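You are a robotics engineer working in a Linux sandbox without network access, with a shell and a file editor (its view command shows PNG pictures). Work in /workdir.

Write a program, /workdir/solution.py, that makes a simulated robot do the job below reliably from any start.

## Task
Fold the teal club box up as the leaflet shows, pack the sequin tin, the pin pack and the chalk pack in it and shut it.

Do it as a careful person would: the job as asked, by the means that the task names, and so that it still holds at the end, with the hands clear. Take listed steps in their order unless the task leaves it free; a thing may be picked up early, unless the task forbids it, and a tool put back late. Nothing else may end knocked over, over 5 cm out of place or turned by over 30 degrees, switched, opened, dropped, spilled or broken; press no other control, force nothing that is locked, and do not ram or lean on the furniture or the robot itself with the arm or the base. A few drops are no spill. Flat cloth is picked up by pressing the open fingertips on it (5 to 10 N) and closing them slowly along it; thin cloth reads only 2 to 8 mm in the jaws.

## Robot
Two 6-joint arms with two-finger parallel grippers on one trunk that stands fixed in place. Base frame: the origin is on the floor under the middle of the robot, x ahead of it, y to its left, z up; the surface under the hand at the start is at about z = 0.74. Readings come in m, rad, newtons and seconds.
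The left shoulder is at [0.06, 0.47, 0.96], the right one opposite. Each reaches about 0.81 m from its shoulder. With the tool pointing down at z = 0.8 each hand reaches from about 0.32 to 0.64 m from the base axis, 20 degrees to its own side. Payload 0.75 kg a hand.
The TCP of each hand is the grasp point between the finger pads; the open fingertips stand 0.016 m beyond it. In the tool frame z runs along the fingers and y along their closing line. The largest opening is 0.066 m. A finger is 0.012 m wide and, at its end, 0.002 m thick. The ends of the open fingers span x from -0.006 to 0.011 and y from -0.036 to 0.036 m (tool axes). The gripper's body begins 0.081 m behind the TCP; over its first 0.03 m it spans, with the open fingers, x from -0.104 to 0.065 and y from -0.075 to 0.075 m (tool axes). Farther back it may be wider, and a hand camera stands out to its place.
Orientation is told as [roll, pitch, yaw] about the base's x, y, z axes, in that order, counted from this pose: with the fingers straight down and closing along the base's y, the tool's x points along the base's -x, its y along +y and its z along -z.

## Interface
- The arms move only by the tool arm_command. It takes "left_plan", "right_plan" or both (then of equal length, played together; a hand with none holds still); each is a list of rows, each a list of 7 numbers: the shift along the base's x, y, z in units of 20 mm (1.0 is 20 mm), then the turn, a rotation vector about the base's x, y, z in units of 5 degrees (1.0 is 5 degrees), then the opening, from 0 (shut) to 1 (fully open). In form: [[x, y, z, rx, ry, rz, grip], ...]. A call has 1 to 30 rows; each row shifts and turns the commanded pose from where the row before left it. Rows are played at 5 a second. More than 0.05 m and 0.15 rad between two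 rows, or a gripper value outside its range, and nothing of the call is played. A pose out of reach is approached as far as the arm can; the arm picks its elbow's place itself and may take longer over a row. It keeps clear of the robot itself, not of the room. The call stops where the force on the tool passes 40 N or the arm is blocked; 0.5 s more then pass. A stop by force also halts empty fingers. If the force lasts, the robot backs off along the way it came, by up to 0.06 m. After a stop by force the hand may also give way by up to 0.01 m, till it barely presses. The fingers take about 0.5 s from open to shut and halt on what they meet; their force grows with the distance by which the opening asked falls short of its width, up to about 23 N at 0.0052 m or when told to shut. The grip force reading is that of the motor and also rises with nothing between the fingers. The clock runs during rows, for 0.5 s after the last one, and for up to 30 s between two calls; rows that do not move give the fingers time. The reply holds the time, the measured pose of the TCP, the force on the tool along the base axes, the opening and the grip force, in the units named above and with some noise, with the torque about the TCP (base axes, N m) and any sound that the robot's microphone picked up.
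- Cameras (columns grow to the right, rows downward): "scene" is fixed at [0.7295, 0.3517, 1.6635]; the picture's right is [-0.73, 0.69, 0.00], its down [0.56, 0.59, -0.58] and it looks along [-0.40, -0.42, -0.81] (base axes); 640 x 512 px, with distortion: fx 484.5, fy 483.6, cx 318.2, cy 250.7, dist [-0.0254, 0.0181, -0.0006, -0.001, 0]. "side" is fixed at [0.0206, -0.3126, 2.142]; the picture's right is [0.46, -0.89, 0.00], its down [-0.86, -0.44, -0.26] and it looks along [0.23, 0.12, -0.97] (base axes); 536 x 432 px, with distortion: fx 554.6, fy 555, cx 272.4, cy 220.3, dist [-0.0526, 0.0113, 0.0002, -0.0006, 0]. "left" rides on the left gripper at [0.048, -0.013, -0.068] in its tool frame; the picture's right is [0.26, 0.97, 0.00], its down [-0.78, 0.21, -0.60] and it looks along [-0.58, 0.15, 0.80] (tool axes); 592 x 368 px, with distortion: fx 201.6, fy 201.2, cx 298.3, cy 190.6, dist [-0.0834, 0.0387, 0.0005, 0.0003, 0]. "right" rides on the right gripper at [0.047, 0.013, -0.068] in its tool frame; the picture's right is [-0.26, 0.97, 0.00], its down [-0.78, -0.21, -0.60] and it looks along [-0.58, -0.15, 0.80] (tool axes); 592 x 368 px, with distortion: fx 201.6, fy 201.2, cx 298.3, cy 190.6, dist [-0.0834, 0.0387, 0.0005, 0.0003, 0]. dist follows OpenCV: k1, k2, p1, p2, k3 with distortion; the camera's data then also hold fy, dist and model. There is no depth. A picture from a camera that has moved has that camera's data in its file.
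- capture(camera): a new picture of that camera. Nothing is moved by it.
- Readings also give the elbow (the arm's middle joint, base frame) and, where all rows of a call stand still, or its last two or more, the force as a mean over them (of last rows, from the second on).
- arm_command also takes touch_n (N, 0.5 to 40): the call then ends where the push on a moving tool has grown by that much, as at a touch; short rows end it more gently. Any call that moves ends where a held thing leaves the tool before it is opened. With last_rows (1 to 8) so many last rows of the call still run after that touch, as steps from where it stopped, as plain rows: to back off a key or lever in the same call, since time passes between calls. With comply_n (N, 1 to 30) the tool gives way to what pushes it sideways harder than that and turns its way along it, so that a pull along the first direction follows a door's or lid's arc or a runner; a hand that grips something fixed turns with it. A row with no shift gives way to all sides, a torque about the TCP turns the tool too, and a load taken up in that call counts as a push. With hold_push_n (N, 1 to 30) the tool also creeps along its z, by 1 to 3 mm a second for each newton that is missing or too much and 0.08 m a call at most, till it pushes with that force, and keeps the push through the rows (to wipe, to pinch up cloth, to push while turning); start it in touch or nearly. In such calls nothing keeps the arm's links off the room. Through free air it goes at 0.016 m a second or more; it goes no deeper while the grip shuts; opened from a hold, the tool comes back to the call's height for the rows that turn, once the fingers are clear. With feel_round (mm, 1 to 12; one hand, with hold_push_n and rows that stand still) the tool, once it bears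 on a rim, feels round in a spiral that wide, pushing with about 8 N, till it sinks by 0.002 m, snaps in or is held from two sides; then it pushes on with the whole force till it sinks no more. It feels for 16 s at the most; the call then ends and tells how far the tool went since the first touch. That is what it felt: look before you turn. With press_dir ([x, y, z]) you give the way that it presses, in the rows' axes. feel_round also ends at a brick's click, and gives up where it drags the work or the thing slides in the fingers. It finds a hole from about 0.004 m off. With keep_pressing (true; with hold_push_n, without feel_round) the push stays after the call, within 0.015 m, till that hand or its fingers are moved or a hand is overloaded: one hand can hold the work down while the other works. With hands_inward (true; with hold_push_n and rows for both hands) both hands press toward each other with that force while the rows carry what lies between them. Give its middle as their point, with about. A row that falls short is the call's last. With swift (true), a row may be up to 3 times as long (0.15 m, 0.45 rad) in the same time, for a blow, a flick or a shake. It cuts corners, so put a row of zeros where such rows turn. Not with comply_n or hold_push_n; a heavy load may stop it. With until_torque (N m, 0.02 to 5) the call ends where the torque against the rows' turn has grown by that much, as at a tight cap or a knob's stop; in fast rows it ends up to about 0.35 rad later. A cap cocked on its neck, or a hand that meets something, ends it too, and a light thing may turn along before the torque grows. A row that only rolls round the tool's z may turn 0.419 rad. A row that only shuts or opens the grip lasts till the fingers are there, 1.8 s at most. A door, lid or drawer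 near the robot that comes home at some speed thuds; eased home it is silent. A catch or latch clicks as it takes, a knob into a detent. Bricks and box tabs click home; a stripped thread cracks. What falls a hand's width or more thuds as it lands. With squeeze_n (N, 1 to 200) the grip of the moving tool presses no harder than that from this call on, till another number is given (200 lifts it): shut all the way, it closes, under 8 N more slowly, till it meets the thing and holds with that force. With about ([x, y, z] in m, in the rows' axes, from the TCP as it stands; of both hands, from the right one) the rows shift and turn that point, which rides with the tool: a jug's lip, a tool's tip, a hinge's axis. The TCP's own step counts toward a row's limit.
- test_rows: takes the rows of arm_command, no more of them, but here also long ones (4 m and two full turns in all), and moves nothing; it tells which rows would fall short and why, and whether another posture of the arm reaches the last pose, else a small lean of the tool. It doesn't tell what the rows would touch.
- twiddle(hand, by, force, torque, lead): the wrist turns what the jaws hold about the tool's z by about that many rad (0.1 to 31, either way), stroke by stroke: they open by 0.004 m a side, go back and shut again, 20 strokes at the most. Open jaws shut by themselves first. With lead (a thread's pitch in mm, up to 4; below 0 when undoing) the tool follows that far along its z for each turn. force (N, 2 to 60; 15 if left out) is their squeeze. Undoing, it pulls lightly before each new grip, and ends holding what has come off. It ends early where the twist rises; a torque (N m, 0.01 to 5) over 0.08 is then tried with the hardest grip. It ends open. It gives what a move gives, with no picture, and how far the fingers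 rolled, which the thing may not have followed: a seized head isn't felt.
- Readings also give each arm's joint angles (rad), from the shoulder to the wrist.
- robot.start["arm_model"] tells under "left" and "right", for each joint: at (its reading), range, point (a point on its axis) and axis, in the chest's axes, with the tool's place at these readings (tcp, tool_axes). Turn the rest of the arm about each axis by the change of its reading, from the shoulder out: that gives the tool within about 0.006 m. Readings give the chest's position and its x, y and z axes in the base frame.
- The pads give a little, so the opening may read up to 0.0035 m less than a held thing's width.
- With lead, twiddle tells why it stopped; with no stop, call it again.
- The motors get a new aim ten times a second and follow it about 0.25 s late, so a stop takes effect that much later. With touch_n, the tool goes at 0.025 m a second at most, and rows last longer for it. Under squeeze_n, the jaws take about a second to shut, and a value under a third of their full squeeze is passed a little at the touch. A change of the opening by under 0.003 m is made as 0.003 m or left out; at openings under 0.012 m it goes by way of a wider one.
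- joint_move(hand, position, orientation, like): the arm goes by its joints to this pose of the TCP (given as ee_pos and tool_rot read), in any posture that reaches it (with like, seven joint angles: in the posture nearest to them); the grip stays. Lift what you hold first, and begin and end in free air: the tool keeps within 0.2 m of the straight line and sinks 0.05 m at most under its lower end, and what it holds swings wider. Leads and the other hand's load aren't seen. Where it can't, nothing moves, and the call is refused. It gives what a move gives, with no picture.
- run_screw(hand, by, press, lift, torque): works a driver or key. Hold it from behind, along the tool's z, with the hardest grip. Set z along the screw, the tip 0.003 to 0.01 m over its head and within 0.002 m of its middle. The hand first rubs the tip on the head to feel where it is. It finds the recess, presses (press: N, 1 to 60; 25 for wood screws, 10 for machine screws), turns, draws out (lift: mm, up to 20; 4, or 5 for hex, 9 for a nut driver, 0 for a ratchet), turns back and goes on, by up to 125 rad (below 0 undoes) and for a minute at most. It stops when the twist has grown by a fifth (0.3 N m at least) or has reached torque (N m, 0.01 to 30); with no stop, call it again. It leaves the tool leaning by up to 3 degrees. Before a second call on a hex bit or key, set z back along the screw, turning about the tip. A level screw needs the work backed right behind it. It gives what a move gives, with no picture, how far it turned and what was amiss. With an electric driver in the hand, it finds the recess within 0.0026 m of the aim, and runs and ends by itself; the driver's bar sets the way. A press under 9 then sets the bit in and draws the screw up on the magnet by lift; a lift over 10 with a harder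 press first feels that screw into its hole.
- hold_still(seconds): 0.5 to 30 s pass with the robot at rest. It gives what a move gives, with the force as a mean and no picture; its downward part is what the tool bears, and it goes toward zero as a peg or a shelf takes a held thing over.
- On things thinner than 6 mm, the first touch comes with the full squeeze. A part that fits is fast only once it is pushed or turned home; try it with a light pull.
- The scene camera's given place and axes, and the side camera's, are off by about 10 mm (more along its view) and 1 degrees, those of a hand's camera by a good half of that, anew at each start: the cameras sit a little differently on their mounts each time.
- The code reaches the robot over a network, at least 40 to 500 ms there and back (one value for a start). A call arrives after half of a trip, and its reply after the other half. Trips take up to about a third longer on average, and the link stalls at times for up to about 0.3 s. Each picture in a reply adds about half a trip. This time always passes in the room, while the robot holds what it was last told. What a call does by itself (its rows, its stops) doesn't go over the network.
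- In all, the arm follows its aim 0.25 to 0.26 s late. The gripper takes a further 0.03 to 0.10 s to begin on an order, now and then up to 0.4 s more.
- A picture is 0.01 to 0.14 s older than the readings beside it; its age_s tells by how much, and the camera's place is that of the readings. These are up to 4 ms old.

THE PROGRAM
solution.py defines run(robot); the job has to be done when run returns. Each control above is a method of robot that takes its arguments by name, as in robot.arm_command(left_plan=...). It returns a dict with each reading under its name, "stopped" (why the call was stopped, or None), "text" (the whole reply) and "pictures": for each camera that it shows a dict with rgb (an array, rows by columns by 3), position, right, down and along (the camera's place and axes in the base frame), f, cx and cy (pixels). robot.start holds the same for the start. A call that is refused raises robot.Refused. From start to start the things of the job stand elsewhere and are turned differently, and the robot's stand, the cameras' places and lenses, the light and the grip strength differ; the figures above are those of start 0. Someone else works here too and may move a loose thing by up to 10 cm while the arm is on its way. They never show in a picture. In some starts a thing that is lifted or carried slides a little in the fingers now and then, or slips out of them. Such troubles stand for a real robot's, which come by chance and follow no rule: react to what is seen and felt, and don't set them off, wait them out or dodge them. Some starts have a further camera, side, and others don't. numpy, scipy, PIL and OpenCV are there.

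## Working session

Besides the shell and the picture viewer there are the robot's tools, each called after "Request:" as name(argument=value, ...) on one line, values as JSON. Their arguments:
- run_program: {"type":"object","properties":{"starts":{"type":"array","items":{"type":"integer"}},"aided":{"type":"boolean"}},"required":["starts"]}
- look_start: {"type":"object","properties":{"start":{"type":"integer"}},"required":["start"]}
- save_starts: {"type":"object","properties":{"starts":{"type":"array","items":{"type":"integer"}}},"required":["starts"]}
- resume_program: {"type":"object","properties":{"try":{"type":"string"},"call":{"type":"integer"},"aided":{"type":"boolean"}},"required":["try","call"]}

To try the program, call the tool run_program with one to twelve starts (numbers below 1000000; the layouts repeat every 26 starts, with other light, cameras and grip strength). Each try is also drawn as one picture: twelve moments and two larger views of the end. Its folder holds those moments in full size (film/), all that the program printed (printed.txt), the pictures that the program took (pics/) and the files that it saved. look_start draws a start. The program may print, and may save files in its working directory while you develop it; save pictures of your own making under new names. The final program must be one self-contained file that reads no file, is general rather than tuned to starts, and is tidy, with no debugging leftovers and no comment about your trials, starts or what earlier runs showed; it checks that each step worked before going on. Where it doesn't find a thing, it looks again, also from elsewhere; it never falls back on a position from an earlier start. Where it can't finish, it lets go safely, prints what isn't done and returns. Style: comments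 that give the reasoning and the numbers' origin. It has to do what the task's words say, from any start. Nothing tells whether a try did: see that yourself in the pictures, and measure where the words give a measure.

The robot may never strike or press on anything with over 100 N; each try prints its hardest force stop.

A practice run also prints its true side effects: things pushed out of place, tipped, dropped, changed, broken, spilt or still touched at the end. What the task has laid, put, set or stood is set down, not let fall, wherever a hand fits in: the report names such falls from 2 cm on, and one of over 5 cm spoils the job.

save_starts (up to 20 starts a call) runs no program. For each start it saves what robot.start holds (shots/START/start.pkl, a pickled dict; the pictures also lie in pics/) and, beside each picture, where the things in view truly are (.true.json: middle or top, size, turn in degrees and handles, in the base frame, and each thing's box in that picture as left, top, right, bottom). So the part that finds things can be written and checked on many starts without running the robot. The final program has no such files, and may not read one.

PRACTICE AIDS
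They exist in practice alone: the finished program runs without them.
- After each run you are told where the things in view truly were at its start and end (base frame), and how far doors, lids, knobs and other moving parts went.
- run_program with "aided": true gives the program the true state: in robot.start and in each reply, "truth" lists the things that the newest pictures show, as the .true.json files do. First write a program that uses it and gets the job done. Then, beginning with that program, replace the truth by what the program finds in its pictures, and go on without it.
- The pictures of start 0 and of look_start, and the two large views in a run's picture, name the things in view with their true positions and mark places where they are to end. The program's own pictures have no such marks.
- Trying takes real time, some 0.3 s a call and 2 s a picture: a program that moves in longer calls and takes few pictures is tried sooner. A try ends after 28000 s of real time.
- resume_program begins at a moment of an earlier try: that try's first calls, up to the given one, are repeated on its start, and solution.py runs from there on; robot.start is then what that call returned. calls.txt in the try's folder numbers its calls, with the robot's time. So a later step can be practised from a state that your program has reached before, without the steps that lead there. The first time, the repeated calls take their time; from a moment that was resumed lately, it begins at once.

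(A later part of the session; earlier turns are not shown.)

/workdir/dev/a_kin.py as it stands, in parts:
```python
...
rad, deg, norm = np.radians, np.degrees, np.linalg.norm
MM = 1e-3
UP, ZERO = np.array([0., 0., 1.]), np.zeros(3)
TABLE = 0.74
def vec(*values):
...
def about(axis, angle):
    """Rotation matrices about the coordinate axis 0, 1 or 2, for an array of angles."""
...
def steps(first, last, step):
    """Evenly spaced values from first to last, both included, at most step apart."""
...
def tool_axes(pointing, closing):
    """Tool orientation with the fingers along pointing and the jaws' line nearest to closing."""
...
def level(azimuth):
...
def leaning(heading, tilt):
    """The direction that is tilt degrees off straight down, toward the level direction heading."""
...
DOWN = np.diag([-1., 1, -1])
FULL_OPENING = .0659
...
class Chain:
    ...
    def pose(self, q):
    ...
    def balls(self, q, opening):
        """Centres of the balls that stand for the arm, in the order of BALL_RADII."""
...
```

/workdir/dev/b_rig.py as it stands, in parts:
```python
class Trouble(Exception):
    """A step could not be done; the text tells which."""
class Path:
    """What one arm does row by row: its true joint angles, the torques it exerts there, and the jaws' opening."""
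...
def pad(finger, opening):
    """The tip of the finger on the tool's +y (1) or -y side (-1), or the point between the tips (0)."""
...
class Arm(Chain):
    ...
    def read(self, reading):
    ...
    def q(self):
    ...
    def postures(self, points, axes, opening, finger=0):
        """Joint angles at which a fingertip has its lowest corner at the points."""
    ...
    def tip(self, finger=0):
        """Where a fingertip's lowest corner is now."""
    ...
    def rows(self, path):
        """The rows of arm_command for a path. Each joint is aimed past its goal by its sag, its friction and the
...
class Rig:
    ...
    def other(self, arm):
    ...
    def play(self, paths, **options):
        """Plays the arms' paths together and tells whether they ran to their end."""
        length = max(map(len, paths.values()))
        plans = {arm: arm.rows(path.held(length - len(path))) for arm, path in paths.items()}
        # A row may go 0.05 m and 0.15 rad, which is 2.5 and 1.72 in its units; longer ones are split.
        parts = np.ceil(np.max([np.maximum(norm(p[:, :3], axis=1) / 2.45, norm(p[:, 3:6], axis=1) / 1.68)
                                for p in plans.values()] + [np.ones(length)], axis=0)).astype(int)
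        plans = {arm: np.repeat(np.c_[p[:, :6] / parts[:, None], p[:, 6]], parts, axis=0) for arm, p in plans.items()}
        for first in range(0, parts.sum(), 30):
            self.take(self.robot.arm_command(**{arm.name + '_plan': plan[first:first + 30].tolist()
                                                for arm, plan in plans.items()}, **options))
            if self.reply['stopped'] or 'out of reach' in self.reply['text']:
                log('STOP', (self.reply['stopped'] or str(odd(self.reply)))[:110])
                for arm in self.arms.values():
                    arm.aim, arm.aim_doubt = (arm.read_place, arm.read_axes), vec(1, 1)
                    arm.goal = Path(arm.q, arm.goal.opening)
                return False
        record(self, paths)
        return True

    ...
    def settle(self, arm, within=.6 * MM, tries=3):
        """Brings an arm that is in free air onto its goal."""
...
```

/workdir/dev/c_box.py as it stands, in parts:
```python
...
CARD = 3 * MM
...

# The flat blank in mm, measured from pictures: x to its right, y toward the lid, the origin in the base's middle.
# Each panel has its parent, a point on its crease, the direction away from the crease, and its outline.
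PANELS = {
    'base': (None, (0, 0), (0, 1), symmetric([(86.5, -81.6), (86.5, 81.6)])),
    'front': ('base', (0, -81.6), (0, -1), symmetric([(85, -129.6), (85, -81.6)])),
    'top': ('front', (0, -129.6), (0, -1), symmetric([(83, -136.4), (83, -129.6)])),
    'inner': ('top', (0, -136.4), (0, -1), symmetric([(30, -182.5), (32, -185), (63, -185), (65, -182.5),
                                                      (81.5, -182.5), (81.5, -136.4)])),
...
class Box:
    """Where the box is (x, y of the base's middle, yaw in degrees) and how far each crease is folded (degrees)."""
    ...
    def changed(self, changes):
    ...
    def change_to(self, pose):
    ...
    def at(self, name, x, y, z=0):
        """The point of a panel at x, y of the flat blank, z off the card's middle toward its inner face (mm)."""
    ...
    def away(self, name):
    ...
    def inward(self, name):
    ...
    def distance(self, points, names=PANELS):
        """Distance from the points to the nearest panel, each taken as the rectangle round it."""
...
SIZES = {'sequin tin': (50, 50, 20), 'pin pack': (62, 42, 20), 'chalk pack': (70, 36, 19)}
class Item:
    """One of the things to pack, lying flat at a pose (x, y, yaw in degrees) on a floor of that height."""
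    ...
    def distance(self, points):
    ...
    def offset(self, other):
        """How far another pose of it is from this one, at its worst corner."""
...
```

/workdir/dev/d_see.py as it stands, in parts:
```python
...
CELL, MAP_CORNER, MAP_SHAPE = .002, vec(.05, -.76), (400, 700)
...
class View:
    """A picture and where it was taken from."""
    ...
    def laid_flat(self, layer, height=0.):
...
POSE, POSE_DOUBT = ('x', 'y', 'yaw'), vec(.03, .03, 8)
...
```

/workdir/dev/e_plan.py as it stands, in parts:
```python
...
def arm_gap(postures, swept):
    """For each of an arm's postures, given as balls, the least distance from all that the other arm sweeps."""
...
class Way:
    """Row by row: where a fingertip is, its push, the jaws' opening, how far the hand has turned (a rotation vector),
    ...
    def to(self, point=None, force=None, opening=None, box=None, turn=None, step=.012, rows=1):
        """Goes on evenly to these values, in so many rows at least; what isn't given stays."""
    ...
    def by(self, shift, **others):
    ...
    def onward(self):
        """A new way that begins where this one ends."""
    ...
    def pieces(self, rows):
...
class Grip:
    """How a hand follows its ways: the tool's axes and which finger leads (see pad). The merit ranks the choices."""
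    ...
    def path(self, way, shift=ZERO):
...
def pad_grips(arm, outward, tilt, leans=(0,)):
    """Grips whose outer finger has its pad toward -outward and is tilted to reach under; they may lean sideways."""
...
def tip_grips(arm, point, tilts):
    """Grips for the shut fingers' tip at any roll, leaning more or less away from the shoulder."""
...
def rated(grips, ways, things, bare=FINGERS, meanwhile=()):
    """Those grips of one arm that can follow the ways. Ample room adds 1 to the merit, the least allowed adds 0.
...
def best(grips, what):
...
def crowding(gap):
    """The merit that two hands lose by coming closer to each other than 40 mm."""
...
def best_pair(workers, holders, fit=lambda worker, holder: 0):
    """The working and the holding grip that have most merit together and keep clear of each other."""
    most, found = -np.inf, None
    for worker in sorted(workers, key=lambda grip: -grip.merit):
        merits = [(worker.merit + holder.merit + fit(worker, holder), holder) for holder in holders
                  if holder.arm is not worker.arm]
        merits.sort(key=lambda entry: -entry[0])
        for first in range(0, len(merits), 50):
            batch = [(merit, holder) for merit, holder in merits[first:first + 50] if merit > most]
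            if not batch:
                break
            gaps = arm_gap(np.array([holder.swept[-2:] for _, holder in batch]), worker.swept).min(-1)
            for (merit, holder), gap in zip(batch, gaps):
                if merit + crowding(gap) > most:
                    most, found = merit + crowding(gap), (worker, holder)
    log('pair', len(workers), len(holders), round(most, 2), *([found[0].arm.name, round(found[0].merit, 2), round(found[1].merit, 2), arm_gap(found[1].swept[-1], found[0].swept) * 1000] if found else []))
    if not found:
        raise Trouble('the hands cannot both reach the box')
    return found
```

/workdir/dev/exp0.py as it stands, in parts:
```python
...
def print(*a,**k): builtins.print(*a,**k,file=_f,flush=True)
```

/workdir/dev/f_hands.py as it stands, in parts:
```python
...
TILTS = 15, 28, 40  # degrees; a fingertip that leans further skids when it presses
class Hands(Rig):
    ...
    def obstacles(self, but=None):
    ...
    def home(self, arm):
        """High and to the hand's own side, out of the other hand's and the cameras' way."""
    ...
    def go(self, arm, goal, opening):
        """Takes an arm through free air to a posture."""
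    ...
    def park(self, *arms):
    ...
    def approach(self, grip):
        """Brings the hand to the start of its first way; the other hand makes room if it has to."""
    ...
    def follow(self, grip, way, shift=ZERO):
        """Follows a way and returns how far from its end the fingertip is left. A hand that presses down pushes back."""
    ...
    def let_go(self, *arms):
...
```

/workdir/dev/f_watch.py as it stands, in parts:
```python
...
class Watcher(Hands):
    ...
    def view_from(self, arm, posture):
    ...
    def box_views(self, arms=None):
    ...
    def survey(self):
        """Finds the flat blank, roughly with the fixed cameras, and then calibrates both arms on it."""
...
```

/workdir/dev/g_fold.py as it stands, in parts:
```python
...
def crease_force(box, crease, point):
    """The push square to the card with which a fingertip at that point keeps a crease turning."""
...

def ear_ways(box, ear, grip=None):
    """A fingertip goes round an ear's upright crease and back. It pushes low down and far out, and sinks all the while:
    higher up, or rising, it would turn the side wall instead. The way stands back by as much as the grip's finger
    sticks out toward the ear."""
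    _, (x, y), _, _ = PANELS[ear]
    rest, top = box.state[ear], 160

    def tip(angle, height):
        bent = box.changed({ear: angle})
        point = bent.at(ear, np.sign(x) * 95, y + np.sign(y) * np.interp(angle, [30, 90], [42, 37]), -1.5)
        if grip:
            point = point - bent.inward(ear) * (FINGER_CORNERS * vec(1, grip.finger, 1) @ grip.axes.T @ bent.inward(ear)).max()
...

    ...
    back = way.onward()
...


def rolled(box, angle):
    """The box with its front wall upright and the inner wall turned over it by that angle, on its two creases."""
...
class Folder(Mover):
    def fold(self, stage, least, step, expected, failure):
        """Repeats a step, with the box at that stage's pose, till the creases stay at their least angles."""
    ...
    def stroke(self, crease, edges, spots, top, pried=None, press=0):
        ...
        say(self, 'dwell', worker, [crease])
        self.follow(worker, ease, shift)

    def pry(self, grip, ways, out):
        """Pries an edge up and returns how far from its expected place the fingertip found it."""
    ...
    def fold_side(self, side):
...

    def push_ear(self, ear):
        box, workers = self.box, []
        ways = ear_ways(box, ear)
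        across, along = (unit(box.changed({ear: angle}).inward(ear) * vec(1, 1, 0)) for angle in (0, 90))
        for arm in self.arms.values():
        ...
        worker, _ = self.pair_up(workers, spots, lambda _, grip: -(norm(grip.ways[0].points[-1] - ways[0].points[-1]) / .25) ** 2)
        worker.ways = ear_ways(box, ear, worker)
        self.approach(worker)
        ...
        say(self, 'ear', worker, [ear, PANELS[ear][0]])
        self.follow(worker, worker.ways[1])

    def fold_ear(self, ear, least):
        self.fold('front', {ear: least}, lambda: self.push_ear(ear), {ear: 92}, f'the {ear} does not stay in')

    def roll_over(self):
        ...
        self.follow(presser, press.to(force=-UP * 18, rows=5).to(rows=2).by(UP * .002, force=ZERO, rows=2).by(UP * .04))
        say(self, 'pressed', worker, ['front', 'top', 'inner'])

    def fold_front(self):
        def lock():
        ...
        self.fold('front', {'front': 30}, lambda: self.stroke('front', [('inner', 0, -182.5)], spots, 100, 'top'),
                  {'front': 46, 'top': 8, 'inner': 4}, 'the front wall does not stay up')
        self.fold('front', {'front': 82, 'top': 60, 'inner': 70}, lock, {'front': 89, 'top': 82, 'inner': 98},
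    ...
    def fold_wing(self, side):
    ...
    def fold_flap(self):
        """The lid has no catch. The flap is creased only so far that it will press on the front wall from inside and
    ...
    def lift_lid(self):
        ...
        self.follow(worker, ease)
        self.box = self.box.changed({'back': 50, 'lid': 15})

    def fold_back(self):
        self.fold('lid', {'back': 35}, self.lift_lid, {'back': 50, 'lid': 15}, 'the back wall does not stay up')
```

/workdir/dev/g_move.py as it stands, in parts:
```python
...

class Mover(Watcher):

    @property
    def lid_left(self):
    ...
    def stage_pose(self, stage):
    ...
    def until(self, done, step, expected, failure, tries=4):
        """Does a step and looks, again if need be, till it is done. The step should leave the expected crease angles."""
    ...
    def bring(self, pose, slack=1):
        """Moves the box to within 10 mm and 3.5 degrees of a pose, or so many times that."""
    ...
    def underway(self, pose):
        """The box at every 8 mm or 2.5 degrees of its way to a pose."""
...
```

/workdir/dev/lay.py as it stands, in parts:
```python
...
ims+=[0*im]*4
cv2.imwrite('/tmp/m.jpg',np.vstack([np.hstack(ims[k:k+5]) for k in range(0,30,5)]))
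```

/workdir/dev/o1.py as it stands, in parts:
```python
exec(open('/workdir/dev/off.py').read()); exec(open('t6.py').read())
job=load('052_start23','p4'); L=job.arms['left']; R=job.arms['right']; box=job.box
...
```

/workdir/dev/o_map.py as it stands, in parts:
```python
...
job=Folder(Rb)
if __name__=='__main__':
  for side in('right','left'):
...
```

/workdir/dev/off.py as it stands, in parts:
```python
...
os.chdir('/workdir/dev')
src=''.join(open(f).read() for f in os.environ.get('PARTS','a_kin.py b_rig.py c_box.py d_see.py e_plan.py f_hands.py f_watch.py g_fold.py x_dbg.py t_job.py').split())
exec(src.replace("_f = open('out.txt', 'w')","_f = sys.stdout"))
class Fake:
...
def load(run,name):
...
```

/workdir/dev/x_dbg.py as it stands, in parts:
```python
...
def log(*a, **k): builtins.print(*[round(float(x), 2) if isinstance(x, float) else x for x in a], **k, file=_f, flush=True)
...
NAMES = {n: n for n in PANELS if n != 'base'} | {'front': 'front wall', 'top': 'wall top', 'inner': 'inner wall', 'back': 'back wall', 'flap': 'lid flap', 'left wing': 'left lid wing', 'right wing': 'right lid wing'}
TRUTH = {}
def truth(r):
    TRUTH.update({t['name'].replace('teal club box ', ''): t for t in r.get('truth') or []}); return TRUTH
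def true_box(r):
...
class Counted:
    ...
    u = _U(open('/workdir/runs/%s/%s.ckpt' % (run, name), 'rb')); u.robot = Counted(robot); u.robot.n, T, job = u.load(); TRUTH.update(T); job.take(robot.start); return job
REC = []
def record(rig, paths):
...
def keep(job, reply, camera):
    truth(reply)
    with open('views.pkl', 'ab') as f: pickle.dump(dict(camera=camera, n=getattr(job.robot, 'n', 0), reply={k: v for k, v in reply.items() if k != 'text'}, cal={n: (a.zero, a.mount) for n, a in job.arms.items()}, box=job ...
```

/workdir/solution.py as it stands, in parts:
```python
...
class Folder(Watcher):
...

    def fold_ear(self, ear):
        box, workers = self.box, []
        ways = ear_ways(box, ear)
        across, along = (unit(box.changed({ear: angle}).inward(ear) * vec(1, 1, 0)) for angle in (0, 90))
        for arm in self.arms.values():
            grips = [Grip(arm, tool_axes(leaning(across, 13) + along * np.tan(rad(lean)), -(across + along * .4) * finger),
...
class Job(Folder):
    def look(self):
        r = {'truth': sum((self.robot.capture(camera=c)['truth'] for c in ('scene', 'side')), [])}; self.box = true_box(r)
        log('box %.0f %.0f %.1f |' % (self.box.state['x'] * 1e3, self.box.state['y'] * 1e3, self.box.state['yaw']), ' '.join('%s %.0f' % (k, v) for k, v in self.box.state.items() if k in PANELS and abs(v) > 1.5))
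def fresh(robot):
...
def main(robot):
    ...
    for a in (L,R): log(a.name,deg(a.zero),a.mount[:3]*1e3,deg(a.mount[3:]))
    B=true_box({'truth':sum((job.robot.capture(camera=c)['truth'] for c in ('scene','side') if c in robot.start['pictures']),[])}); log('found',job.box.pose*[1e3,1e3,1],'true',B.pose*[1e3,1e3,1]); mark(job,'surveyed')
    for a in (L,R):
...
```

```bash
cd /workdir/dev; ls ../runs/035_start23 ../runs/050_start23; grep -n "rest, top = box.state\[ear\]" ../runs/0{35,39,50}_start23/*.py 2>/dev/null; grep -h "^ear" ../runs/035_start23/out.txt ../runs/050_start23/out.txt
python3 - <<'E'
def sub(f,a,b):
    s=open(f).read(); assert a in s,(f,a); open(f,'w').write(s.replace(a,b))
sub('g_fold.py',"def ear_ways(box, ear, grip=None):","def ear_ways(box, ear, top, grip=None):")
sub('g_fold.py',"    rest, top = box.state[ear], 160\n","    rest = box.state[ear]\n")
sub('g_fold.py',"def push_ear(self, ear):","def push_ear(self, ear, top):")
sub('g_fold.py',"ways = ear_ways(box, ear)\n","ways = ear_ways(box, ear, top)\n")
sub('g_fold.py',"ear_ways(box, ear, worker)","ear_ways(box, ear, top, worker)")
sub('g_fold.py','''    def fold_ear(self, ear, least):
        self.fold('front', {ear: least}, lambda: self.push_ear(ear), {ear: 92}, f'the {ear} does not stay in')''',
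'''    def fold_ear(self, ear):
        """A back ear that sprang outward would push the back wall open. A front ear is better left a little outward: the
        front wall will carry it in, and the inner wall has to come down inside it."""
        top, rest, least = (160, 93, 86) if 'back' in ear else (142, 80, 68)
        self.fold('front', {ear: least}, lambda: self.push_ear(ear, top), {ear: rest}, f'the {ear} does not stay in')''')
sub('g_fold.py',"{'back': 50, 'lid': 15})\n\n","{'back': 33, 'lid': 18})\n\n")
sub('g_fold.py',"{'back': 35}, self.lift_lid, {'back': 50, 'lid': 15}","{'back': 24}, self.lift_lid, {'back': 33, 'lid': 18}")
sub('g_fold.py',"{'front': 46, 'top': 8, 'inner': 4}","{'front': 51, 'top': 9, 'inner': 0}")
sub('g_fold.py',"""        self.follow(worker, ease, shift)
""","""        self.follow(worker, ease, shift)
        self.box = box.changed({crease: .62 * (top - 10)})
""")
sub('g_fold.py',"""        self.follow(worker, worker.ways[1])
""","""        self.follow(worker, worker.ways[1])
        self.box = box.changed({ear: .62 * (top - 10)})
""")
sub('g_fold.py',"""        say(self, 'pressed', worker, ['front', 'top', 'inner'])
""","""        say(self, 'pressed', worker, ['front', 'top', 'inner'])
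        self.box = rolled(box, 180)
""")
sub('g_move.py','''class Mover(Watcher):
''','''class Mover(Watcher):
    stage, setbacks = None, 0
''')
E
cat > h_pack.py <<'E'


# ---------------------------------------------------------------- packing

SQUEEZE = 9     # N; light cartons are spoilt by a hard grip
# Where the things go in the box (mm), long sides along x. This leaves room for the fingers, the wings and the flap.
PLACES = {'sequin tin': (-38, 22), 'pin pack': (33, 26), 'chalk pack': (0, -28)}


class Packer(Folder):

    def item_grips(self, arm, item, lean, yaws, opening):
        """Grips across an item's width, leaning along its length, with the fingertips 4 mm over its floor."""
        foot = vec(*item.pose[:2], item.floor + .004)
        way = Way(self.box, foot + UP * .08, opening).to(foot + UP * .02).to(foot, step=.005)
        grips = [Grip(arm, tool_axes(leaning(level(yaw), lean), level(yaw + 90)), 0, -abs(lean) * .012) for yaw in yaws]
        return rated(grips, [way], self.obstacles(item.name) if item.floor == TABLE else [])

    def carrying_grips(self, item, goals):
        """The best grips to take an item and to set it down, and at which of the goals. The lean is the same in both."""
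        choices, width = [], item.size[1]
        turns = range(0, 360, 20 if item.round and item.floor == TABLE else 180)
        for arm, lean in product(self.arms.values(), range(-40, 41, 10)):
            picks = self.item_grips(arm, item, lean, item.pose[2] + vec(*turns), FULL_OPENING if item.floor == TABLE else width + .01)
            for goal in goals if picks else ():
                places = self.item_grips(arm, goal, lean, goal.pose[2] + vec(0, 180), width + .008)
                choices += [(pick, place, goal) for pick, place in product(picks, places)]
        if not choices:
            raise Trouble(f'no hand can take the {item.name} to its place')
        return max(choices, key=lambda choice: choice[0].merit + choice[1].merit)

    def carry(self, name, goals):
        """Takes an item to one of the goals. It is looked at once more from just above, as it may have been moved."""
        self.let_go()
        for _ in range(6):
            item = self.items.get(name) or self.search(name)
            pick, place, goal = self.carrying_grips(item, goals)
            arm, width = pick.arm, item.size[1]
            self.approach(pick)
            if self.sight(arm, item) and item.offset(self.items[name]) < .003:
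                break
        else:
            raise Trouble(f'the {name} is not where it was seen')
        if self.follow(pick, pick.ways[0])[2] > .005:
            raise Trouble(f'the fingers do not get round the {name}')
        self.view(arm.name)  # DEBUG
        self.jaws(arm, 0, squeeze_n=SQUEEZE)
        self.jaws(arm, 0)
        say(self, 'grip %s %.1f %.1f' % (name, arm.opening * 1e3, self.reply[arm.name + '_finger_force']), pick)
        del self.items[name]
        if abs(arm.opening - width) > .006:
            raise Trouble(f'the {name} is not gripped across its width')
        here, axes = arm.pose(arm.q)
        arm.load = (item.corners() - here) @ axes
        try:
            self.follow(pick, Way(self.box, pick.ways[0].points[-1], width).by(UP * .02, step=.005).by(UP * .06))
            self.view(arm.name)  # DEBUG
            self.set_down(place, goal)
        except Trouble:
            if arm.load is not None and arm.opening > width - .008:
                self.set_down(pick, item, True)
            raise

    def set_down(self, grip, goal, anyhow=False):
        arm, width, (top, *_, foot) = grip.arm, goal.size[1], grip.ways[0].points
        if norm(arm.tip() - top) > .02:
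            self.go(arm, arm.postures(vec(*arm.tip()[:2], max(arm.tip()[2], top[2])), arm.pose(arm.q)[1], 0), width) if anyhow else None
            if arm_gap(self.other(arm).balls(self.other(arm).q, FULL_OPENING), grip.swept) < .05:
                self.park(self.other(arm))
            self.go(arm, arm.postures(top, grip.axes, 0), width)
        self.settle(arm)
        if arm.opening < width - .008:
            raise Trouble(f'the {goal.name} slipped out of the fingers')
        if goal.floor > TABLE and not anyhow:
            self.confirm(arm)
        down = Way(self.box, top, width).to(foot + UP * .02).to(foot, step=.004).to(force=-UP * 3, rows=2).to(rows=2)
        miss = self.follow(grip, down)
        say(self, 'down', grip)
        if miss[2] > .009 and not anyhow:
            raise Trouble(f'the {goal.name} does not reach the floor')
        arm.load = None
        self.jaws(arm, width + .008)
        self.follow(grip, Way(self.box, grip.tip(), width + .008).to(foot + UP * .025, step=.006).to(top))
        self.jaws(arm, FULL_OPENING, squeeze_n=200)
        self.sight(arm, goal)

    def set_aside(self, name, wanted, boxes):
        """Puts an item on bare table near the wanted place and clear of the boxes."""
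        item, others = self.items[name], self.obstacles(name)
        spots = np.array(list(product(steps(.36, .58, .01), steps(-.62, .62, .01), [TABLE])))
        gaps = [box.distance(spots) - .07 for box in boxes] + [other.distance(spots) - .065 for other in others]
        spots = spots[(np.min(gaps, axis=0) > 0) & self.bare(spots, item)]
        spots = spots[np.argsort(norm(spots - wanted, axis=1))[:21:10]]
        self.carry(name, [Item(name, (*spot[:2], yaw)) for spot in spots for yaw in (0, 30, -30)])

    def clear_table(self):
        """Finds the items and takes them out of the way of the flat blank and of the hands that work round it."""
        for name in SIZES:
            self.search(name)
        poses = [self.stage_pose(stage) for stage in ('sides', 'front', 'lid')]
        boxes = [self.box.changed(dict(zip(POSE, pose))) for pose in poses[:2]] + self.underway(poses[0])[::2]
        for name in SIZES:
            def clear():
                corners = (self.items.get(name) or self.search(name)).corners()
                return min(box.distance(corners).min() - (.028 if box in boxes[:2] else .014) for box in boxes) > 0
            self.until(clear, lambda: self.set_aside(name, self.items[name].middle, boxes), None, f'the {name} is in the way')

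    def packed(self, name):
        """Whether an item lies in the box, with room round it for the wings and the flap."""
        item = self.items.get(name) or self.search(name)
        x, y, _ = ((item.corners() - self.box.middle) @ self.box.axes).T / MM
        return np.abs(x).max() < 77 and -65 < y.min() and y.max() < 76 and item.floor < TABLE + .008

    def pack(self, name):
        def step():
            self.bring(self.stage_pose('shut'), 1 if self.setbacks else 2)
            x, y = PLACES[name]
            spot = self.box.at('base', x if self.lid_left else -x, y)
            goals = [Item(name, (*spot[:2], self.box.pose[2]), TABLE + CARD)]
            try:
                self.carrying_grips(self.items[name], goals)
            except Trouble:
                self.set_aside(name, vec(.42, np.copysign(.36, self.items[name].pose[1]), TABLE), [self.box])
            self.carry(name, goals)
        self.until(lambda: self.packed(name), step, {}, f'the {name} is not in the box', 5)
E
cat > i_shut.py <<'E'


# ---------------------------------------------------------------- shutting

HALF_SHUT = 155     # degrees of the back wall's and the lid's creases together; the flap is then just over the front wall


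def lid_turn(box):
    return box.state['back'] + box.state['lid']


def closing_way(box):
    """The shut fingers push on the lid's outer face. The back wall turns first, till the back ears stop it; the push
    moves toward the hinge meanwhile, so that the wall is upright before the wings come down past those ears."""
    first, out, way = min(lid_turn(box), HALF_SHUT - 6), box.axes[:, 1], None
    for total in steps(first, HALF_SHUT, 3):
        back = np.interp(total, [first, max(118, first + 5)], [box.state['back'], 91])
        bent = box.changed({'back': back, 'lid': total - min(back, 90)})
        point = bent.at('lid', 0, 284 - np.interp(total, [22, 38, 50, 80, 118, 160], [12, 28, 30, 45, 85, 90]), -3.5)
        if not way:
            way = Way(box, point + out * .05 + UP * np.interp(total, [90, 150], [.01, .05])).to(point + out * .01, step=.01)
        way.to(point, crease_force(bent, 'back' if back < 90 else 'lid', point), box=bent,
               turn=box.axes[:, 0] * rad(np.interp(total, [110, 180], [0, 5])))
    return way


def stopping_grips(arm, box, wall, things):
    """Grips whose open fingertips stand just off the front or the back wall, so that the box cannot slide that way."""
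    sign, height = (1, 42) if wall == 'back' else (-1, 32)
    out, spot = box.axes[:, 1] * sign, box.at('base', 0, 85 * sign, height)
    way = Way(box, spot + out * .03 + UP * .06, FULL_OPENING).to(spot + out * .015).to(spot + out * .0045, step=.003).to(rows=2)
    return rated([Grip(arm, tool_axes(leaning(-out, tilt), box.axes[:, 0] * way_round), 0, -abs(tilt - 40) * .01)
                  for tilt in (20, 30, 40, 50) for way_round in (1, -1)], [way], things)


def tucking_ways(box):
    """The jaws straddle the lid's front corner, one fingertip on the lid and the leading one 28 mm down the flap.
    They take the lid over, push the flap in past upright, and lower it inside the front wall."""
    out, span = box.axes[:, 1], .052

    def straddling(gape, flap, back):
        bent = box.changed({'back': back, 'lid': 180 - back - gape, 'flap': flap})
        point = bent.at('flap', 0, 310.5, -1.5)
        tilt = deg(np.arcsin((point - bent.at('lid', 0, 282.5, -1.5)) @ bent.inward('lid') / span)) - gape
        return bent, point, box.axes[:, 0] * rad(tilt - 15)

    gape, flap, back = 180 - lid_turn(box), box.state['flap'], box.state['back']
    bent, point, turn = straddling(gape, flap, back)
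    point = point + bent.away('lid') * .006
    take = Way(box, point - out * .02 + UP * .06, span, turn=turn).to(point + UP * .012).to(point, step=.004)
    bent, point, turn = straddling(gape - 4, flap, back)
    take.to(point + bent.away('lid') * .004, -UP * 1.5, turn=turn, step=.004).to(rows=2)
    push = take.onward()
    for angles in np.linspace((gape - 4, flap, back), (20, 112, 87), 10):
        bent, point, turn = straddling(*angles)
        push.to(point, out * np.interp(angles[1] - flap, [0, 25], [1, 3]) - UP * 1.5, box=bent, turn=turn)
    lower = push.to(rows=2).onward()
    for gape in steps(20, 11.5, 1.5):
        bent, point, turn = straddling(gape, 112 - (20 - gape) * .7, 87)
        lower.to(point, (out - UP) * 2.5, box=bent, turn=turn)
    return [take, push, lower]


def pressing_way(box, grip):
    """For the fingertip on the lid, after the tuck: the hand turns about it, which lifts the other one out of the box,
    and it presses the lid home."""
    last = grip.ways[-1]
    point = grip.arm.point(grip.path(last).q[-1], pad(-grip.finger, last.openings[-1]))
    way = Way(box, point, last.openings[-1], -UP * 2.5, last.turns[-1]).to(turn=box.axes[:, 0] * rad(-23), opening=.062, rows=8)
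    way.to(vec(*point[:2], TABLE + .051), -UP * 6, step=.003).to(force=-UP * 13, rows=3).to(rows=3)
    return way.by(UP * .003, force=ZERO, rows=3).by(UP * .02, step=.004).by(UP * .06)


class Shutter(Packer):

    def set_stop(self, grip):
        self.approach(grip)
        self.follow(grip, grip.ways[0])
        self.holds[grip.arm] = None
        say(self, 'stop', grip)

    def close_lid(self):
        box, out, things = self.box, self.box.axes[:, 1], [item for item in self.obstacles() if item.floor == TABLE]
        sweep = closing_way(box)
        tuck = best(rated(pad_grips(self.front_hand, -out, 15), tucking_ways(sweep.boxes[-1])[:1], things), 'the flap')
        pushers = rated([Grip(self.lid_hand, tool_axes(leaning(-out, 50), box.axes[:, 0]) @ about(2, rad(roll)))
                         for roll in range(0, 360, 90)], [sweep], things)
        for grip in pushers:
            grip.merit += crowding(arm_gap(grip.swept[-1], tuck.swept))
        pusher, stop = best_pair(pushers, stopping_grips(self.front_hand, box, 'front', things))
        self.set_stop(stop)
        self.approach(pusher)
        self.confirm(pusher.arm)
        for piece in sweep.pieces(12):
            self.follow(pusher, piece)
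            say(self, 'sweep', pusher, ['back', 'lid', 'flap'])
            if norm(pusher.arm.force) > 18:
                raise Trouble('the lid jams')
        self.holds[pusher.arm], self.box = None, sweep.boxes[-1]
        self.follow(stop, stop.ways[0].onward().by(UP * .01 - out * .04).by(UP * .05 - out * .03))
        self.look({'back': 91, 'lid': 66, 'flap': box.state['flap']}, [stop.arm] * 2)

        box, out = self.box, self.box.axes[:, 1]
        if lid_turn(box) < HALF_SHUT - 14:
            raise Trouble('the lid has not come over')
        take, push, lower = ways = tucking_ways(box)
        tuck = best(rated(pad_grips(self.front_hand, -out, 15), ways, things), 'the flap')
        self.approach(tuck)
        self.follow(tuck, take)
        say(self, 'take', tuck)
        self.holds[tuck.arm] = None
        self.follow(pusher, sweep.onward().by((UP + out) * .02, force=ZERO).by(out * .07 + UP * .02))
        stop = best(stopping_grips(self.lid_hand, box, 'back', things), 'the back wall')
        self.set_stop(stop)
        for way in push, lower:
            self.follow(tuck, way)
            say(self, 'tuck', tuck)
        self.follow(Grip(tuck.arm, tuck.axes, -tuck.finger), pressing_way(box, tuck))
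        self.follow(stop, stop.ways[0].onward().by(out * .03).by(UP * .06))
        self.holds.clear()
        self.box = box.changed({'back': 89, 'lid': 92, 'flap': 87})

    def press_lid(self):
        spot = self.box.at('lid', 0, 265, -1.5)
        way = Way(self.box, spot + UP * .06).to(spot + UP * .005).to(vec(*spot[:2], TABLE + .051), -UP * 6, step=.003)
        way.to(force=-UP * 16, rows=3).to(rows=3).by(UP * .003, force=ZERO, rows=3).by(UP * .06)
        grip = best([grip for arm in self.arms.values() for grip in rated(tip_grips(arm, spot, TILTS), [way], [])], 'the lid')
        self.approach(grip)
        self.confirm(grip.arm)
        self.follow(grip, way)

    def shut(self):
        def step():
            if lid_turn(self.box) > 167:
                return self.press_lid()
            if lid_turn(self.box) < 25:
                self.fold_back()
            self.bring(self.stage_pose('shut'))
            self.close_lid()
        self.until(lambda: lid_turn(self.box) > 176.5, step, {'back': 89, 'lid': 92, 'flap': 87}, 'the lid does not stay shut', 5)
E
cat > j_job.py <<'E'


# ---------------------------------------------------------------- the job

class Job(Shutter):

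    def fold_box(self):
        """The leaflet's steps. The wings and the flap are creased before the back wall is raised, since only a lid that
        lies on the table can be held while they are."""
        sides = ('right', 'left') if self.lid_left else ('left', 'right')
        for side in sides:
            self.fold_side(side)
        mark(self, 'sides')
        for end, side in product(('back', 'front'), sides):
            self.fold_ear(f'{side} {end} ear')
        mark(self, 'ears')
        self.fold_front()
        mark(self, 'front')
        for side in sides:
            self.fold_ear(f'{side} back ear')
        self.fold_flap()
        for side in sides:
            self.fold_wing(side)
        mark(self, 'wings')
        self.fold_back()
        mark(self, 'back')
E
cat > t_job.py <<'E'
def seen_box(job, things, expected):
    T={t['name'].replace('teal club box ',''):t for t in things}; st=job.box.state|(expected or {})|{n:T[m]['now'] for n,m in NAMES.items() if m in T}
    for n,m in NAMES.items():
        if m not in T: TRUTH.pop(m,None)
    B=true_box({'truth':things}); return Box(st|{k:B.state[k] for k in POSE})
def tell(tag,box): log(tag,'%.0f %.0f %.1f |'%(box.state['x']*1e3,box.state['y']*1e3,box.state['yaw']),' '.join('%s %.0f'%(''.join(w[0] for w in k.split()) if ' ' in k else k,v) for k,v in box.state.items() if k in PANELS and abs(v)>1.5))
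def note(**k):
    with open('views.pkl','ab') as f: pickle.dump(k,f)
class Aided(Job):
    def things(self): return sum((self.robot.capture(camera=c)['truth'] for c in ('scene','side') if c in self.robot.start['pictures']),[])
    def look(self, expected={}, arms=None):
        if expected is None: return
        before=self.box; SHOWN.clear(); self.box_views(arms); self.box=seen_box(self,SHOWN+self.things(),expected); tell('box %.0fs'%self.reply['time_s'],self.box)
        note(kind='look',before=before.state,expected=expected,true=self.box.state)
    def confirm(self, arm):
        SHOWN.clear(); self.view(arm.name); B=true_box({'truth':SHOWN}); note(kind='confirm',before=self.box.state,true=B and B.state)
        if B and (norm((B.pose-self.box.pose)[:2])>.006 or abs(self.box.change_to(B.pose)[2])>3): raise Trouble('the box has been moved')
    def item_of(self,name,things):
        for t in things:
            if t['name']==name:
                self.items[name]=Item(name,(*t['centre'][:2],t['yaw']),TABLE if t['foot_top_z'][0]<TABLE+.0015 else t['foot_top_z'][0]); log('item',name,t['centre'],t['yaw'],t['tilt'],t['foot_top_z']); return self.items[name]
        self.items.pop(name,None)
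    def sight(self, arm, item):
        SHOWN.clear(); self.view(arm.name); note(kind='sight',name=item.name,pose=item.pose,floor=item.floor); return self.item_of(item.name,SHOWN)
    def search(self, name):
        if not hasattr(self,'high'):
            SHOWN.clear(); self.high=1
            for a in self.arms.values(): self.view_from(a,a.postures(vec(.40,-.36,1.03)*a.mirror,DOWN,0))
            note(kind='search')
        item=self.item_of(name,self.things()+SHOWN)
        if not item: raise Trouble('not found '+name)
        return item
    def bare(self, spots, item): return spots[:,1]<.365
def whole(job, first=0):
    parts=[lambda:(job.survey(),[log(a.name,deg(a.zero),a.mount[:3]*1e3,deg(a.mount[3:])) for a in job.arms.values()],tell('found',job.box),job.look(),mark(job,'surveyed')),
           lambda:(job.clear_table(),mark(job,'cleared')),job.fold_box,lambda:[(job.pack(n),mark(job,n.split()[0])) for n in SIZES],job.shut]
    for part in parts[first:]: part()
    job.park(); job.take(job.robot.hold_still(seconds=10)); job.look(); log('DONE cpu',time.process_time(),'wall',time.time()-T0)
T0=time.time()
def run(robot):
    try: main(robot)
    except Trouble as e: log('TROUBLE', e)
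    except Exception:
        import traceback; log(traceback.format_exc())
E
cat > t_all.py <<'E'
def main(robot): truth(robot.start); whole(Aided(Counted(robot)))
E
python3 - <<'E'
s=open('x_dbg.py').read()
s=s[:s.index('REC = []')]+'''SHOWN = []
def keep(job, reply, camera):
    truth(reply); SHOWN.extend(reply.get('truth') or []); p = dict(reply['pictures'][camera]); p['rgb'] = cv2.imencode('.png', p['rgb'])[1]
    with open('views.pkl', 'ab') as f: pickle.dump(dict(kind='view', camera=camera, n=getattr(job.robot, 'n', 0), t=job.reply['time_s'], picture=p, truth=reply.get('truth'), arms={n: dict(vars(a)) | {'goal': None} for n, a in job.arms.items()}, box=job.box and job.box.state, items={n: (i.pose, i.floor) for n, i in job.items.items()}), f)
'''
open('x_dbg.py','w').write(s)
s=open('b_rig.py').read(); open('b_rig.py','w').write(s.replace("        record(self, paths)\n",""))
E
cat > b.sh <<'E'
#!/bin/sh
cd /workdir/dev; cat a_kin.py b_rig.py c_box.py d_see.py e_plan.py f_hands.py f_watch.py g_move.py g_fold.py h_pack.py i_shut.py j_job.py x_dbg.py "$@" > ../solution.py; python3 -m pyflakes ../solution.py 2>/dev/null | head; python3 -m py_compile ../solution.py
E
sed -i "s/f_watch.py g_fold.py x_dbg.py/f_watch.py g_move.py g_fold.py h_pack.py i_shut.py j_job.py x_dbg.py/" off.py
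cat > dry.py <<'E'
exec(open('/workdir/dev/off.py').read())
import json,glob
def say(*a,**k): pass
def mark(job,name): log('===',name,'cpu',time.process_time(),'rows',job.nrows)
class Dry(Job):
    nrows=0
    def put(self,arm,q,o): arm.read_place,arm.read_axes=arm.pose(q); arm.opening=o; arm.force=ZERO
    def play(self,paths,**o):
        for a,p in paths.items(): a.rows(p); self.put(a,p.q[-1],p.opening[-1])
        self.nrows+=max(map(len,paths.values()))+4; return True
    def jaws(self,arm,opening,**o):
        if 'squeeze_n' in o and not opening: self.w=min(self.items.values(),key=lambda i:norm(i.middle-arm.tip())).size[1]
        arm.opening=opening or getattr(self,'w',0); arm.goal=Path(arm.goal.q,opening); self.nrows+=6
    def take(self,r): pass
    def view(self,c):
        class V: place=self.arms[c].point(self.arms[c].q,self.arms[c].camera[0])
        if os.environ.get('V'): log('view',c,(V.place-self.box.middle)*1e3,self.arms[c].read_axes[:,2]*10,self.arms[c].read_axes[:,0]*10)
        self.nrows+=5; return V
    def look(self,expected={},arms=None):
        if expected is None: return
        self.box_views(arms); self.box=self.box.changed(expected); tell('box',self.box)
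    def confirm(self,arm): pass
    def sight(self,arm,item): self.items[item.name]=item; log('sight',arm.name,item.name,item.pose*[1e3,1e3,1],'tilt',deg(np.arccos(-arm.read_axes[2,2]))); return item
    def search(self,name): return self.items[name]
    def bare(self,spots,item): return spots[:,1]<.365
def dry(n):
    f=Fake(n); f.hold_still=lambda **k:None; job=Dry(f); job.reply=dict(f.start)
    T={t['name']:t for g in glob.glob('/workdir/shots/%d/pics/*.true.json'%n) for t in json.load(open(g))['things']}
    b=T['teal club box']; job.box=Box(dict(x=b['centre'][0],y=b['centre'][1],yaw=b['yaw'])); job.items={k:Item(k,(*T[k]['centre'][:2],T[k]['yaw'])) for k in SIZES if k in T}
    if len(job.items)<3: log('missing',n,set(SIZES)-set(job.items))
    job.park(); return job
if __name__=='__main__':
    for n in map(int,sys.argv[1:]):
        job=dry(n); job.clear_table(); mark(job,'cleared'); job.fold_box(); [job.pack(k) for k in SIZES]; mark(job,'packed'); job.shut(); mark(job,'shut')
E
(timeout 550 python3 dry.py 0 > /tmp/d0.txt 2>&1 &); V=1 timeout 550 python3 dry.py 12 > /tmp/d12.txt 2>&1; sleep 20; grep -v ^view /tmp/d12.txt | cut -c1-150; grep ^view /tmp/d12.txt | sed -n '1,4p;15,16p;39,50p'; echo; grep -v ^box /tmp/d0.txt | cut -c1-150
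```

```text
../runs/035_start23:
calls.txt
ears.ckpt
film
film.png
front.ckpt
out.txt
p1.ckpt
p2.ckpt
pics
printed.txt
rec.pkl
sides.ckpt
solution.py
square.ckpt

../runs/050_start23:
calls.txt
ears2.ckpt
film
film.png
flap.ckpt
out.txt
p3.ckpt
pics
printed.txt
rec.pkl
solution.py
wing.ckpt
wings.ckpt
../runs/035_start23/solution.py:780:    rest, top = box.state[ear], 144
../runs/039_start23/solution.py:786:    rest, top = box.state[ear], 144
../runs/050_start23/solution.py:798:    rest, top = box.state[ear], 160
ear 172s l tip 57.9 57.2 11.2 | miss 1.9 2.0 -0.8 | F -3 4 2 | 138.2 76.3
ear 201s l tip -47.4 61.3 10.1 | miss -0.2 0.0 -1.9 | F -0 4 1 | 144.0 79.9
ear 232s r tip 61.2 -57.0 9.7 | miss 2.0 -3.6 -2.3 | F -3 -3 1 | 137.9 74.7
ear 250s r tip -62.5 -53.1 10.5 | miss -0.9 -0.8 -1.5 | F -0 -2 2 | 144.7 79.1
ear 435s l tip 53.9 53.0 12.2 | miss 0.9 1.1 0.2 | F -4 3 3 | 162.9 88.6
ear 462s l tip -52.1 49.8 10.7 | miss 1.3 1.3 -1.3 | F 0 4 2 | 172.0 89.5 | box 406.6 -60.6 1.7 0.0 stops so far: 1, the hardest at 43 N
sight left chalk pack [422. 320. -76.] tilt 0.0
sight left chalk pack [420. 340.   0.] tilt 0.0
=== cleared cpu 0.81 rows 161
slide 27 27 1.89
box 408 -60 -12.0 | 
pair 4 1042 0.56 right 0.72 0.8 26.53
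box 408 -60 -12.0 | rs 88
pair 16 1480 0.35 left 1.0 0.61 33.88
box 408 -60 -12.0 | rs 88 ls 88
=== sides cpu 5.6 rows 768
box 400 -65 1.0 | rs 88 ls 88
pair 6 1156 1.54 left 0.66 1.0 40.6
box 400 -65 1.0 | rs 88 rbe 93 ls 88
pair 9 1408 1.48 left 0.74 0.9 41.57
box 400 -65 1.0 | rs 88 rbe 93 ls 88 lbe 93
pair 12 432 1.63 right 1.0 0.82 44.57
box 400 -65 1.0 | rs 88 rfe 80 rbe 93 ls 88 lbe 93
pair 10 416 1.21 right 0.61 0.7 49.65
box 400 -65 1.0 | rs 88 rfe 80 rbe 93 ls 88 lfe 80 lbe 93
=== ears cpu 8.19 rows 1538
pair 2 284 0.95 right 1.0 -0.05 52.69
box 400 -65 1.0 | front 51 top 9 rs 88 rfe 80 rbe 93 ls 88 lfe 80 lbe 93
pair 2 291 1.14 right 1.0 0.14 53.29
box 400 -65 1.0 | front 89 top 82 inner 98 rs 88 rfe 80 rbe 93 ls 88 lfe 80 lbe 93
=== front cpu 9.19 rows 1978
box 418 -135 6.0 | front 89 top 82 inner 98 rs 88 rfe 80 rbe 93 ls 88 lfe 80 lbe 93
pair 10 1243 0.62 left 1.0 -0.01 35.89
box 418 -135 6.0 | front 89 top 82 inner 98 flap 64 rs 88 rfe 80 rbe 93 ls 88 lfe 80 lbe 93
pair 5 1027 0.6 left 0.78 0.8 29.3
box 418 -135 6.0 | front 89 top 82 inner 98 flap 64 rs 88 rfe 80 rbe 93 rw 87 ls 88 lfe 80 lbe 93
pair 10 2051 -0.53 left 0.81 0.3 16.17
box 418 -135 6.0 | front 89 top 82 inner 98 flap 64 rs 88 rfe 80 rbe 93 rw 87 ls 88 lfe 80 lbe 93 lw 87
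=== wings cpu 16.77 rows 2822
pair 3 207 1.31 left 0.69 0.62 52.52
box 418 -135 6.0 | front 89 top 82 inner 98 back 33 lid 18 flap 64 rs 88 rfe 80 rbe 93 rw 87 ls 88 lfe 80 lbe 93 lw 87
=== back cpu 17.81 rows 2992
box 410 -40 5.0 | front 89 top 82 inner 98 back 33 lid 18 flap 64 rs 88 rfe 80 rbe 93 rw 87 ls 88 lfe 80 lbe 93 lw 87
sight right sequin tin [ 287. -431.    0.] tilt 0.0
sight right sequin tin [370.2 -21.4   5. ] tilt 0.0
box 410 -40 5.0 | front 89 top 82 inner 98 back 33 lid 18 flap 64 rs 88 rfe 80 rbe 93 rw 87 ls 88 lfe 80 lbe 93 lw 87
SETBACK no hand can take the pin pack to its place
box 410 -40 5.0 | front 89 top 82 inner 98 back 33 lid 18 flap 64 rs 88 rfe 80 rbe 93 rw 87 ls 88 lfe 80 lbe 93 lw 87
SETBACK no hand can take the pin pack to its place
box 410 -40 5.0 | front 89 top 82 inner 98 back 33 lid 18 flap 64 rs 88 rfe 80 rbe 93 rw 87 ls 88 lfe 80 lbe 93 lw 87
SETBACK no hand can take the pin pack to its place
box 410 -40 5.0 | front 89 top 82 inner 98 back 33 lid 18 flap 64 rs 88 rfe 80 rbe 93 rw 87 ls 88 lfe 80 lbe 93 lw 87
SETBACK no hand can take the pin pack to its place
box 410 -40 5.0 | front 89 top 82 inner 98 back 33 lid 18 flap 64 rs 88 rfe 80 rbe 93 rw 87 ls 88 lfe 80 lbe 93 lw 87
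SETBACK no hand can take the pin pack to its place
box 410 -40 5.0 | front 89 top 82 inner 98 back 33 lid 18 flap 64 rs 88 rfe 80 rbe 93 rw 87 ls 88 lfe 80 lbe 93 lw 87
Traceback (most recent call last):
  File "/workdir/dev/dry.py", line 34, in <module>
    job=dry(n); job.clear_table(); mark(job,'cleared'); job.fold_box(); [job.pack(k) for k in SIZES]; mark(job,'packed'); job.shut(); mark(job,'shut')
                                                                         ~~~~~~~~^^^
  File "<string>", line 1609, in pack
  File "<string>", line 1099, in until
Trouble: the pin pack is not in the box
view left [ 37.1 492.5  86.7] [ -0.   0. -10.] [-2.4  9.7  0. ]
view left [ 37.1 492.5 166.7] [ -0.   0. -10.] [-2.4  9.7  0. ]
view left [-229.8  204.4  231.4] [ 4.8 -2.7 -8.4] [-7.2  4.2 -5.5]
view right [-229.8  -71.4  231.4] [ 4.8  2.7 -8.4] [-7.2 -4.2 -5.5]
view left [-242.7  206.4  255.4] [ 4.8 -2.7 -8.4] [-7.2  4.2 -5.5]
view right [-242.7  -69.4  255.4] [ 4.8  2.7 -8.4] [-7.2 -4.2 -5.5]
view left [-140.9  305.6  321.8] [ 3.7 -4.4 -8.2] [-1.1  8.6 -5. ]
view right [-241.8  -71.1  321.8] [ 4.4  3.7 -8.2] [-8.6 -1.1 -5. ]
view left [-140.9  305.6  321.8] [ 3.7 -4.4 -8.2] [-1.1  8.6 -5. ]
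view right [-241.8  -71.1  321.8] [ 4.4  3.7 -8.2] [-8.6 -1.1 -5. ]
view left [-140.9  305.6  321.8] [ 3.7 -4.4 -8.2] [-1.1  8.6 -5. ]
view right [-241.8  -71.1  321.8] [ 4.4  3.7 -8.2] [-8.6 -1.1 -5. ]
view left [-140.9  305.6  321.8] [ 3.7 -4.4 -8.2] [-1.1  8.6 -5. ]
view right [-241.8  -71.1  321.8] [ 4.4  3.7 -8.2] [-8.6 -1.1 -5. ]
view left [-140.9  305.6  321.8] [ 3.7 -4.4 -8.2] [-1.1  8.6 -5. ]
view right [-241.8  -71.1  321.8] [ 4.4  3.7 -8.2] [-8.6 -1.1 -5. ]

sight left chalk pack [ 395.  308. -115.] tilt 0.0
sight left chalk pack [400. 330.   0.] tilt 0.0
=== cleared cpu 0.82 rows 161
slide 27 27 1.9
pair 4 1042 0.56 left 0.72 0.8 26.53
pair 16 1480 0.35 right 1.0 0.61 33.88
=== sides cpu 5.66 rows 799
pair 6 1156 1.54 right 0.66 1.0 41.34
pair 9 1408 1.48 right 0.74 0.9 41.57
pair 11 432 1.63 left 1.0 0.82 44.48
pair 9 416 1.21 left 0.61 0.7 49.65
=== ears cpu 8.21 rows 1543
pair 2 284 0.95 left 1.0 -0.05 54.12
pair 2 291 1.14 left 1.0 0.14 53.37
=== front cpu 9.19 rows 1983
pair 10 1243 0.62 right 1.0 -0.01 35.89
pair 5 1027 0.6 right 0.78 0.8 29.3
pair 10 2051 -0.53 right 0.81 0.3 16.17
=== wings cpu 17.22 rows 2826
pair 3 207 1.31 right 0.69 0.62 52.52
=== back cpu 18.26 rows 2996
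sight right sequin tin [ 389. -507.   45.] tilt 10.0
sight right sequin tin [ 370.2   21.4 -185. ] tilt 10.0
sight right pin pack [ 337. -359.   28.] tilt 20.0
sight right pin pack [ 440.6   11.2 -185. ] tilt 20.0
sight left chalk pack [400. 330.   0.] tilt 0.0
sight left chalk pack [ 412.4   67.9 -185. ] tilt 0.0
=== packed cpu 19.28 rows 3657
pair 4 8 1.96 right 0.96 1.0 124.49
=== shut cpu 19.52 rows 4055
```

```bash
cd /workdir/dev; cat > /tmp/it.py <<'E'
exec(open('/workdir/dev/off.py').read())
import json,glob
tiles=[];rows=[]
for n in range(26):
    T={t['name']:t for g in glob.glob('/workdir/shots/%d/pics/*.true.json'%n) for t in json.load(open(g))['things']}
    far=max((T[k]['centre'][0],k) for k in SIZES if k in T); rows.append((far[0],n,far[1],T[far[1]]['centre'][1]))
rows.sort(reverse=True); print(rows[:10])
for _,n,_,_ in rows[:4]+rows[-2:]:
    st=Fake(n).start; v=View(st['pictures']['side' if 'side' in st['pictures'] else 'scene'],[])
    im=np.uint8(v.laid_flat(v.rgb))[::-1,::-1].copy()
    for x in (.2,.3,.6,.7): cv2.line(im,(0,int(399-(x-.05)/CELL)),(700,int(399-(x-.05)/CELL)),(255,0,0))
    for y in (-.42,.18,.4): cv2.line(im,(int(699-(y+.76)/CELL),0),(int(699-(y+.76)/CELL),400),(0,0,255))
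    cv2.putText(im,str(n),(5,30),0,1,(255,255,0),2); tiles.append(im)
cv2.imwrite('/tmp/m.jpg',np.vstack([np.hstack(tiles[i:i+2]) for i in (0,2,4)])[...,::-1])
E
python3 /tmp/it.py
```

```text
[(0.636, 16, 'pin pack', -0.31), (0.622, 8, 'pin pack', -0.356), (0.614, 19, 'chalk pack', 0.241), (0.604, 9, 'chalk pack', 0.278), (0.595, 21, 'sequin tin', -0.446), (0.588, 13, 'pin pack', -0.447), (0.585, 12, 'pin pack', -0.394), (0.579, 17, 'pin pack', -0.518), (0.577, 18, 'pin pack', -0.511), (0.564, 5, 'pin pack', -0.432)]
```

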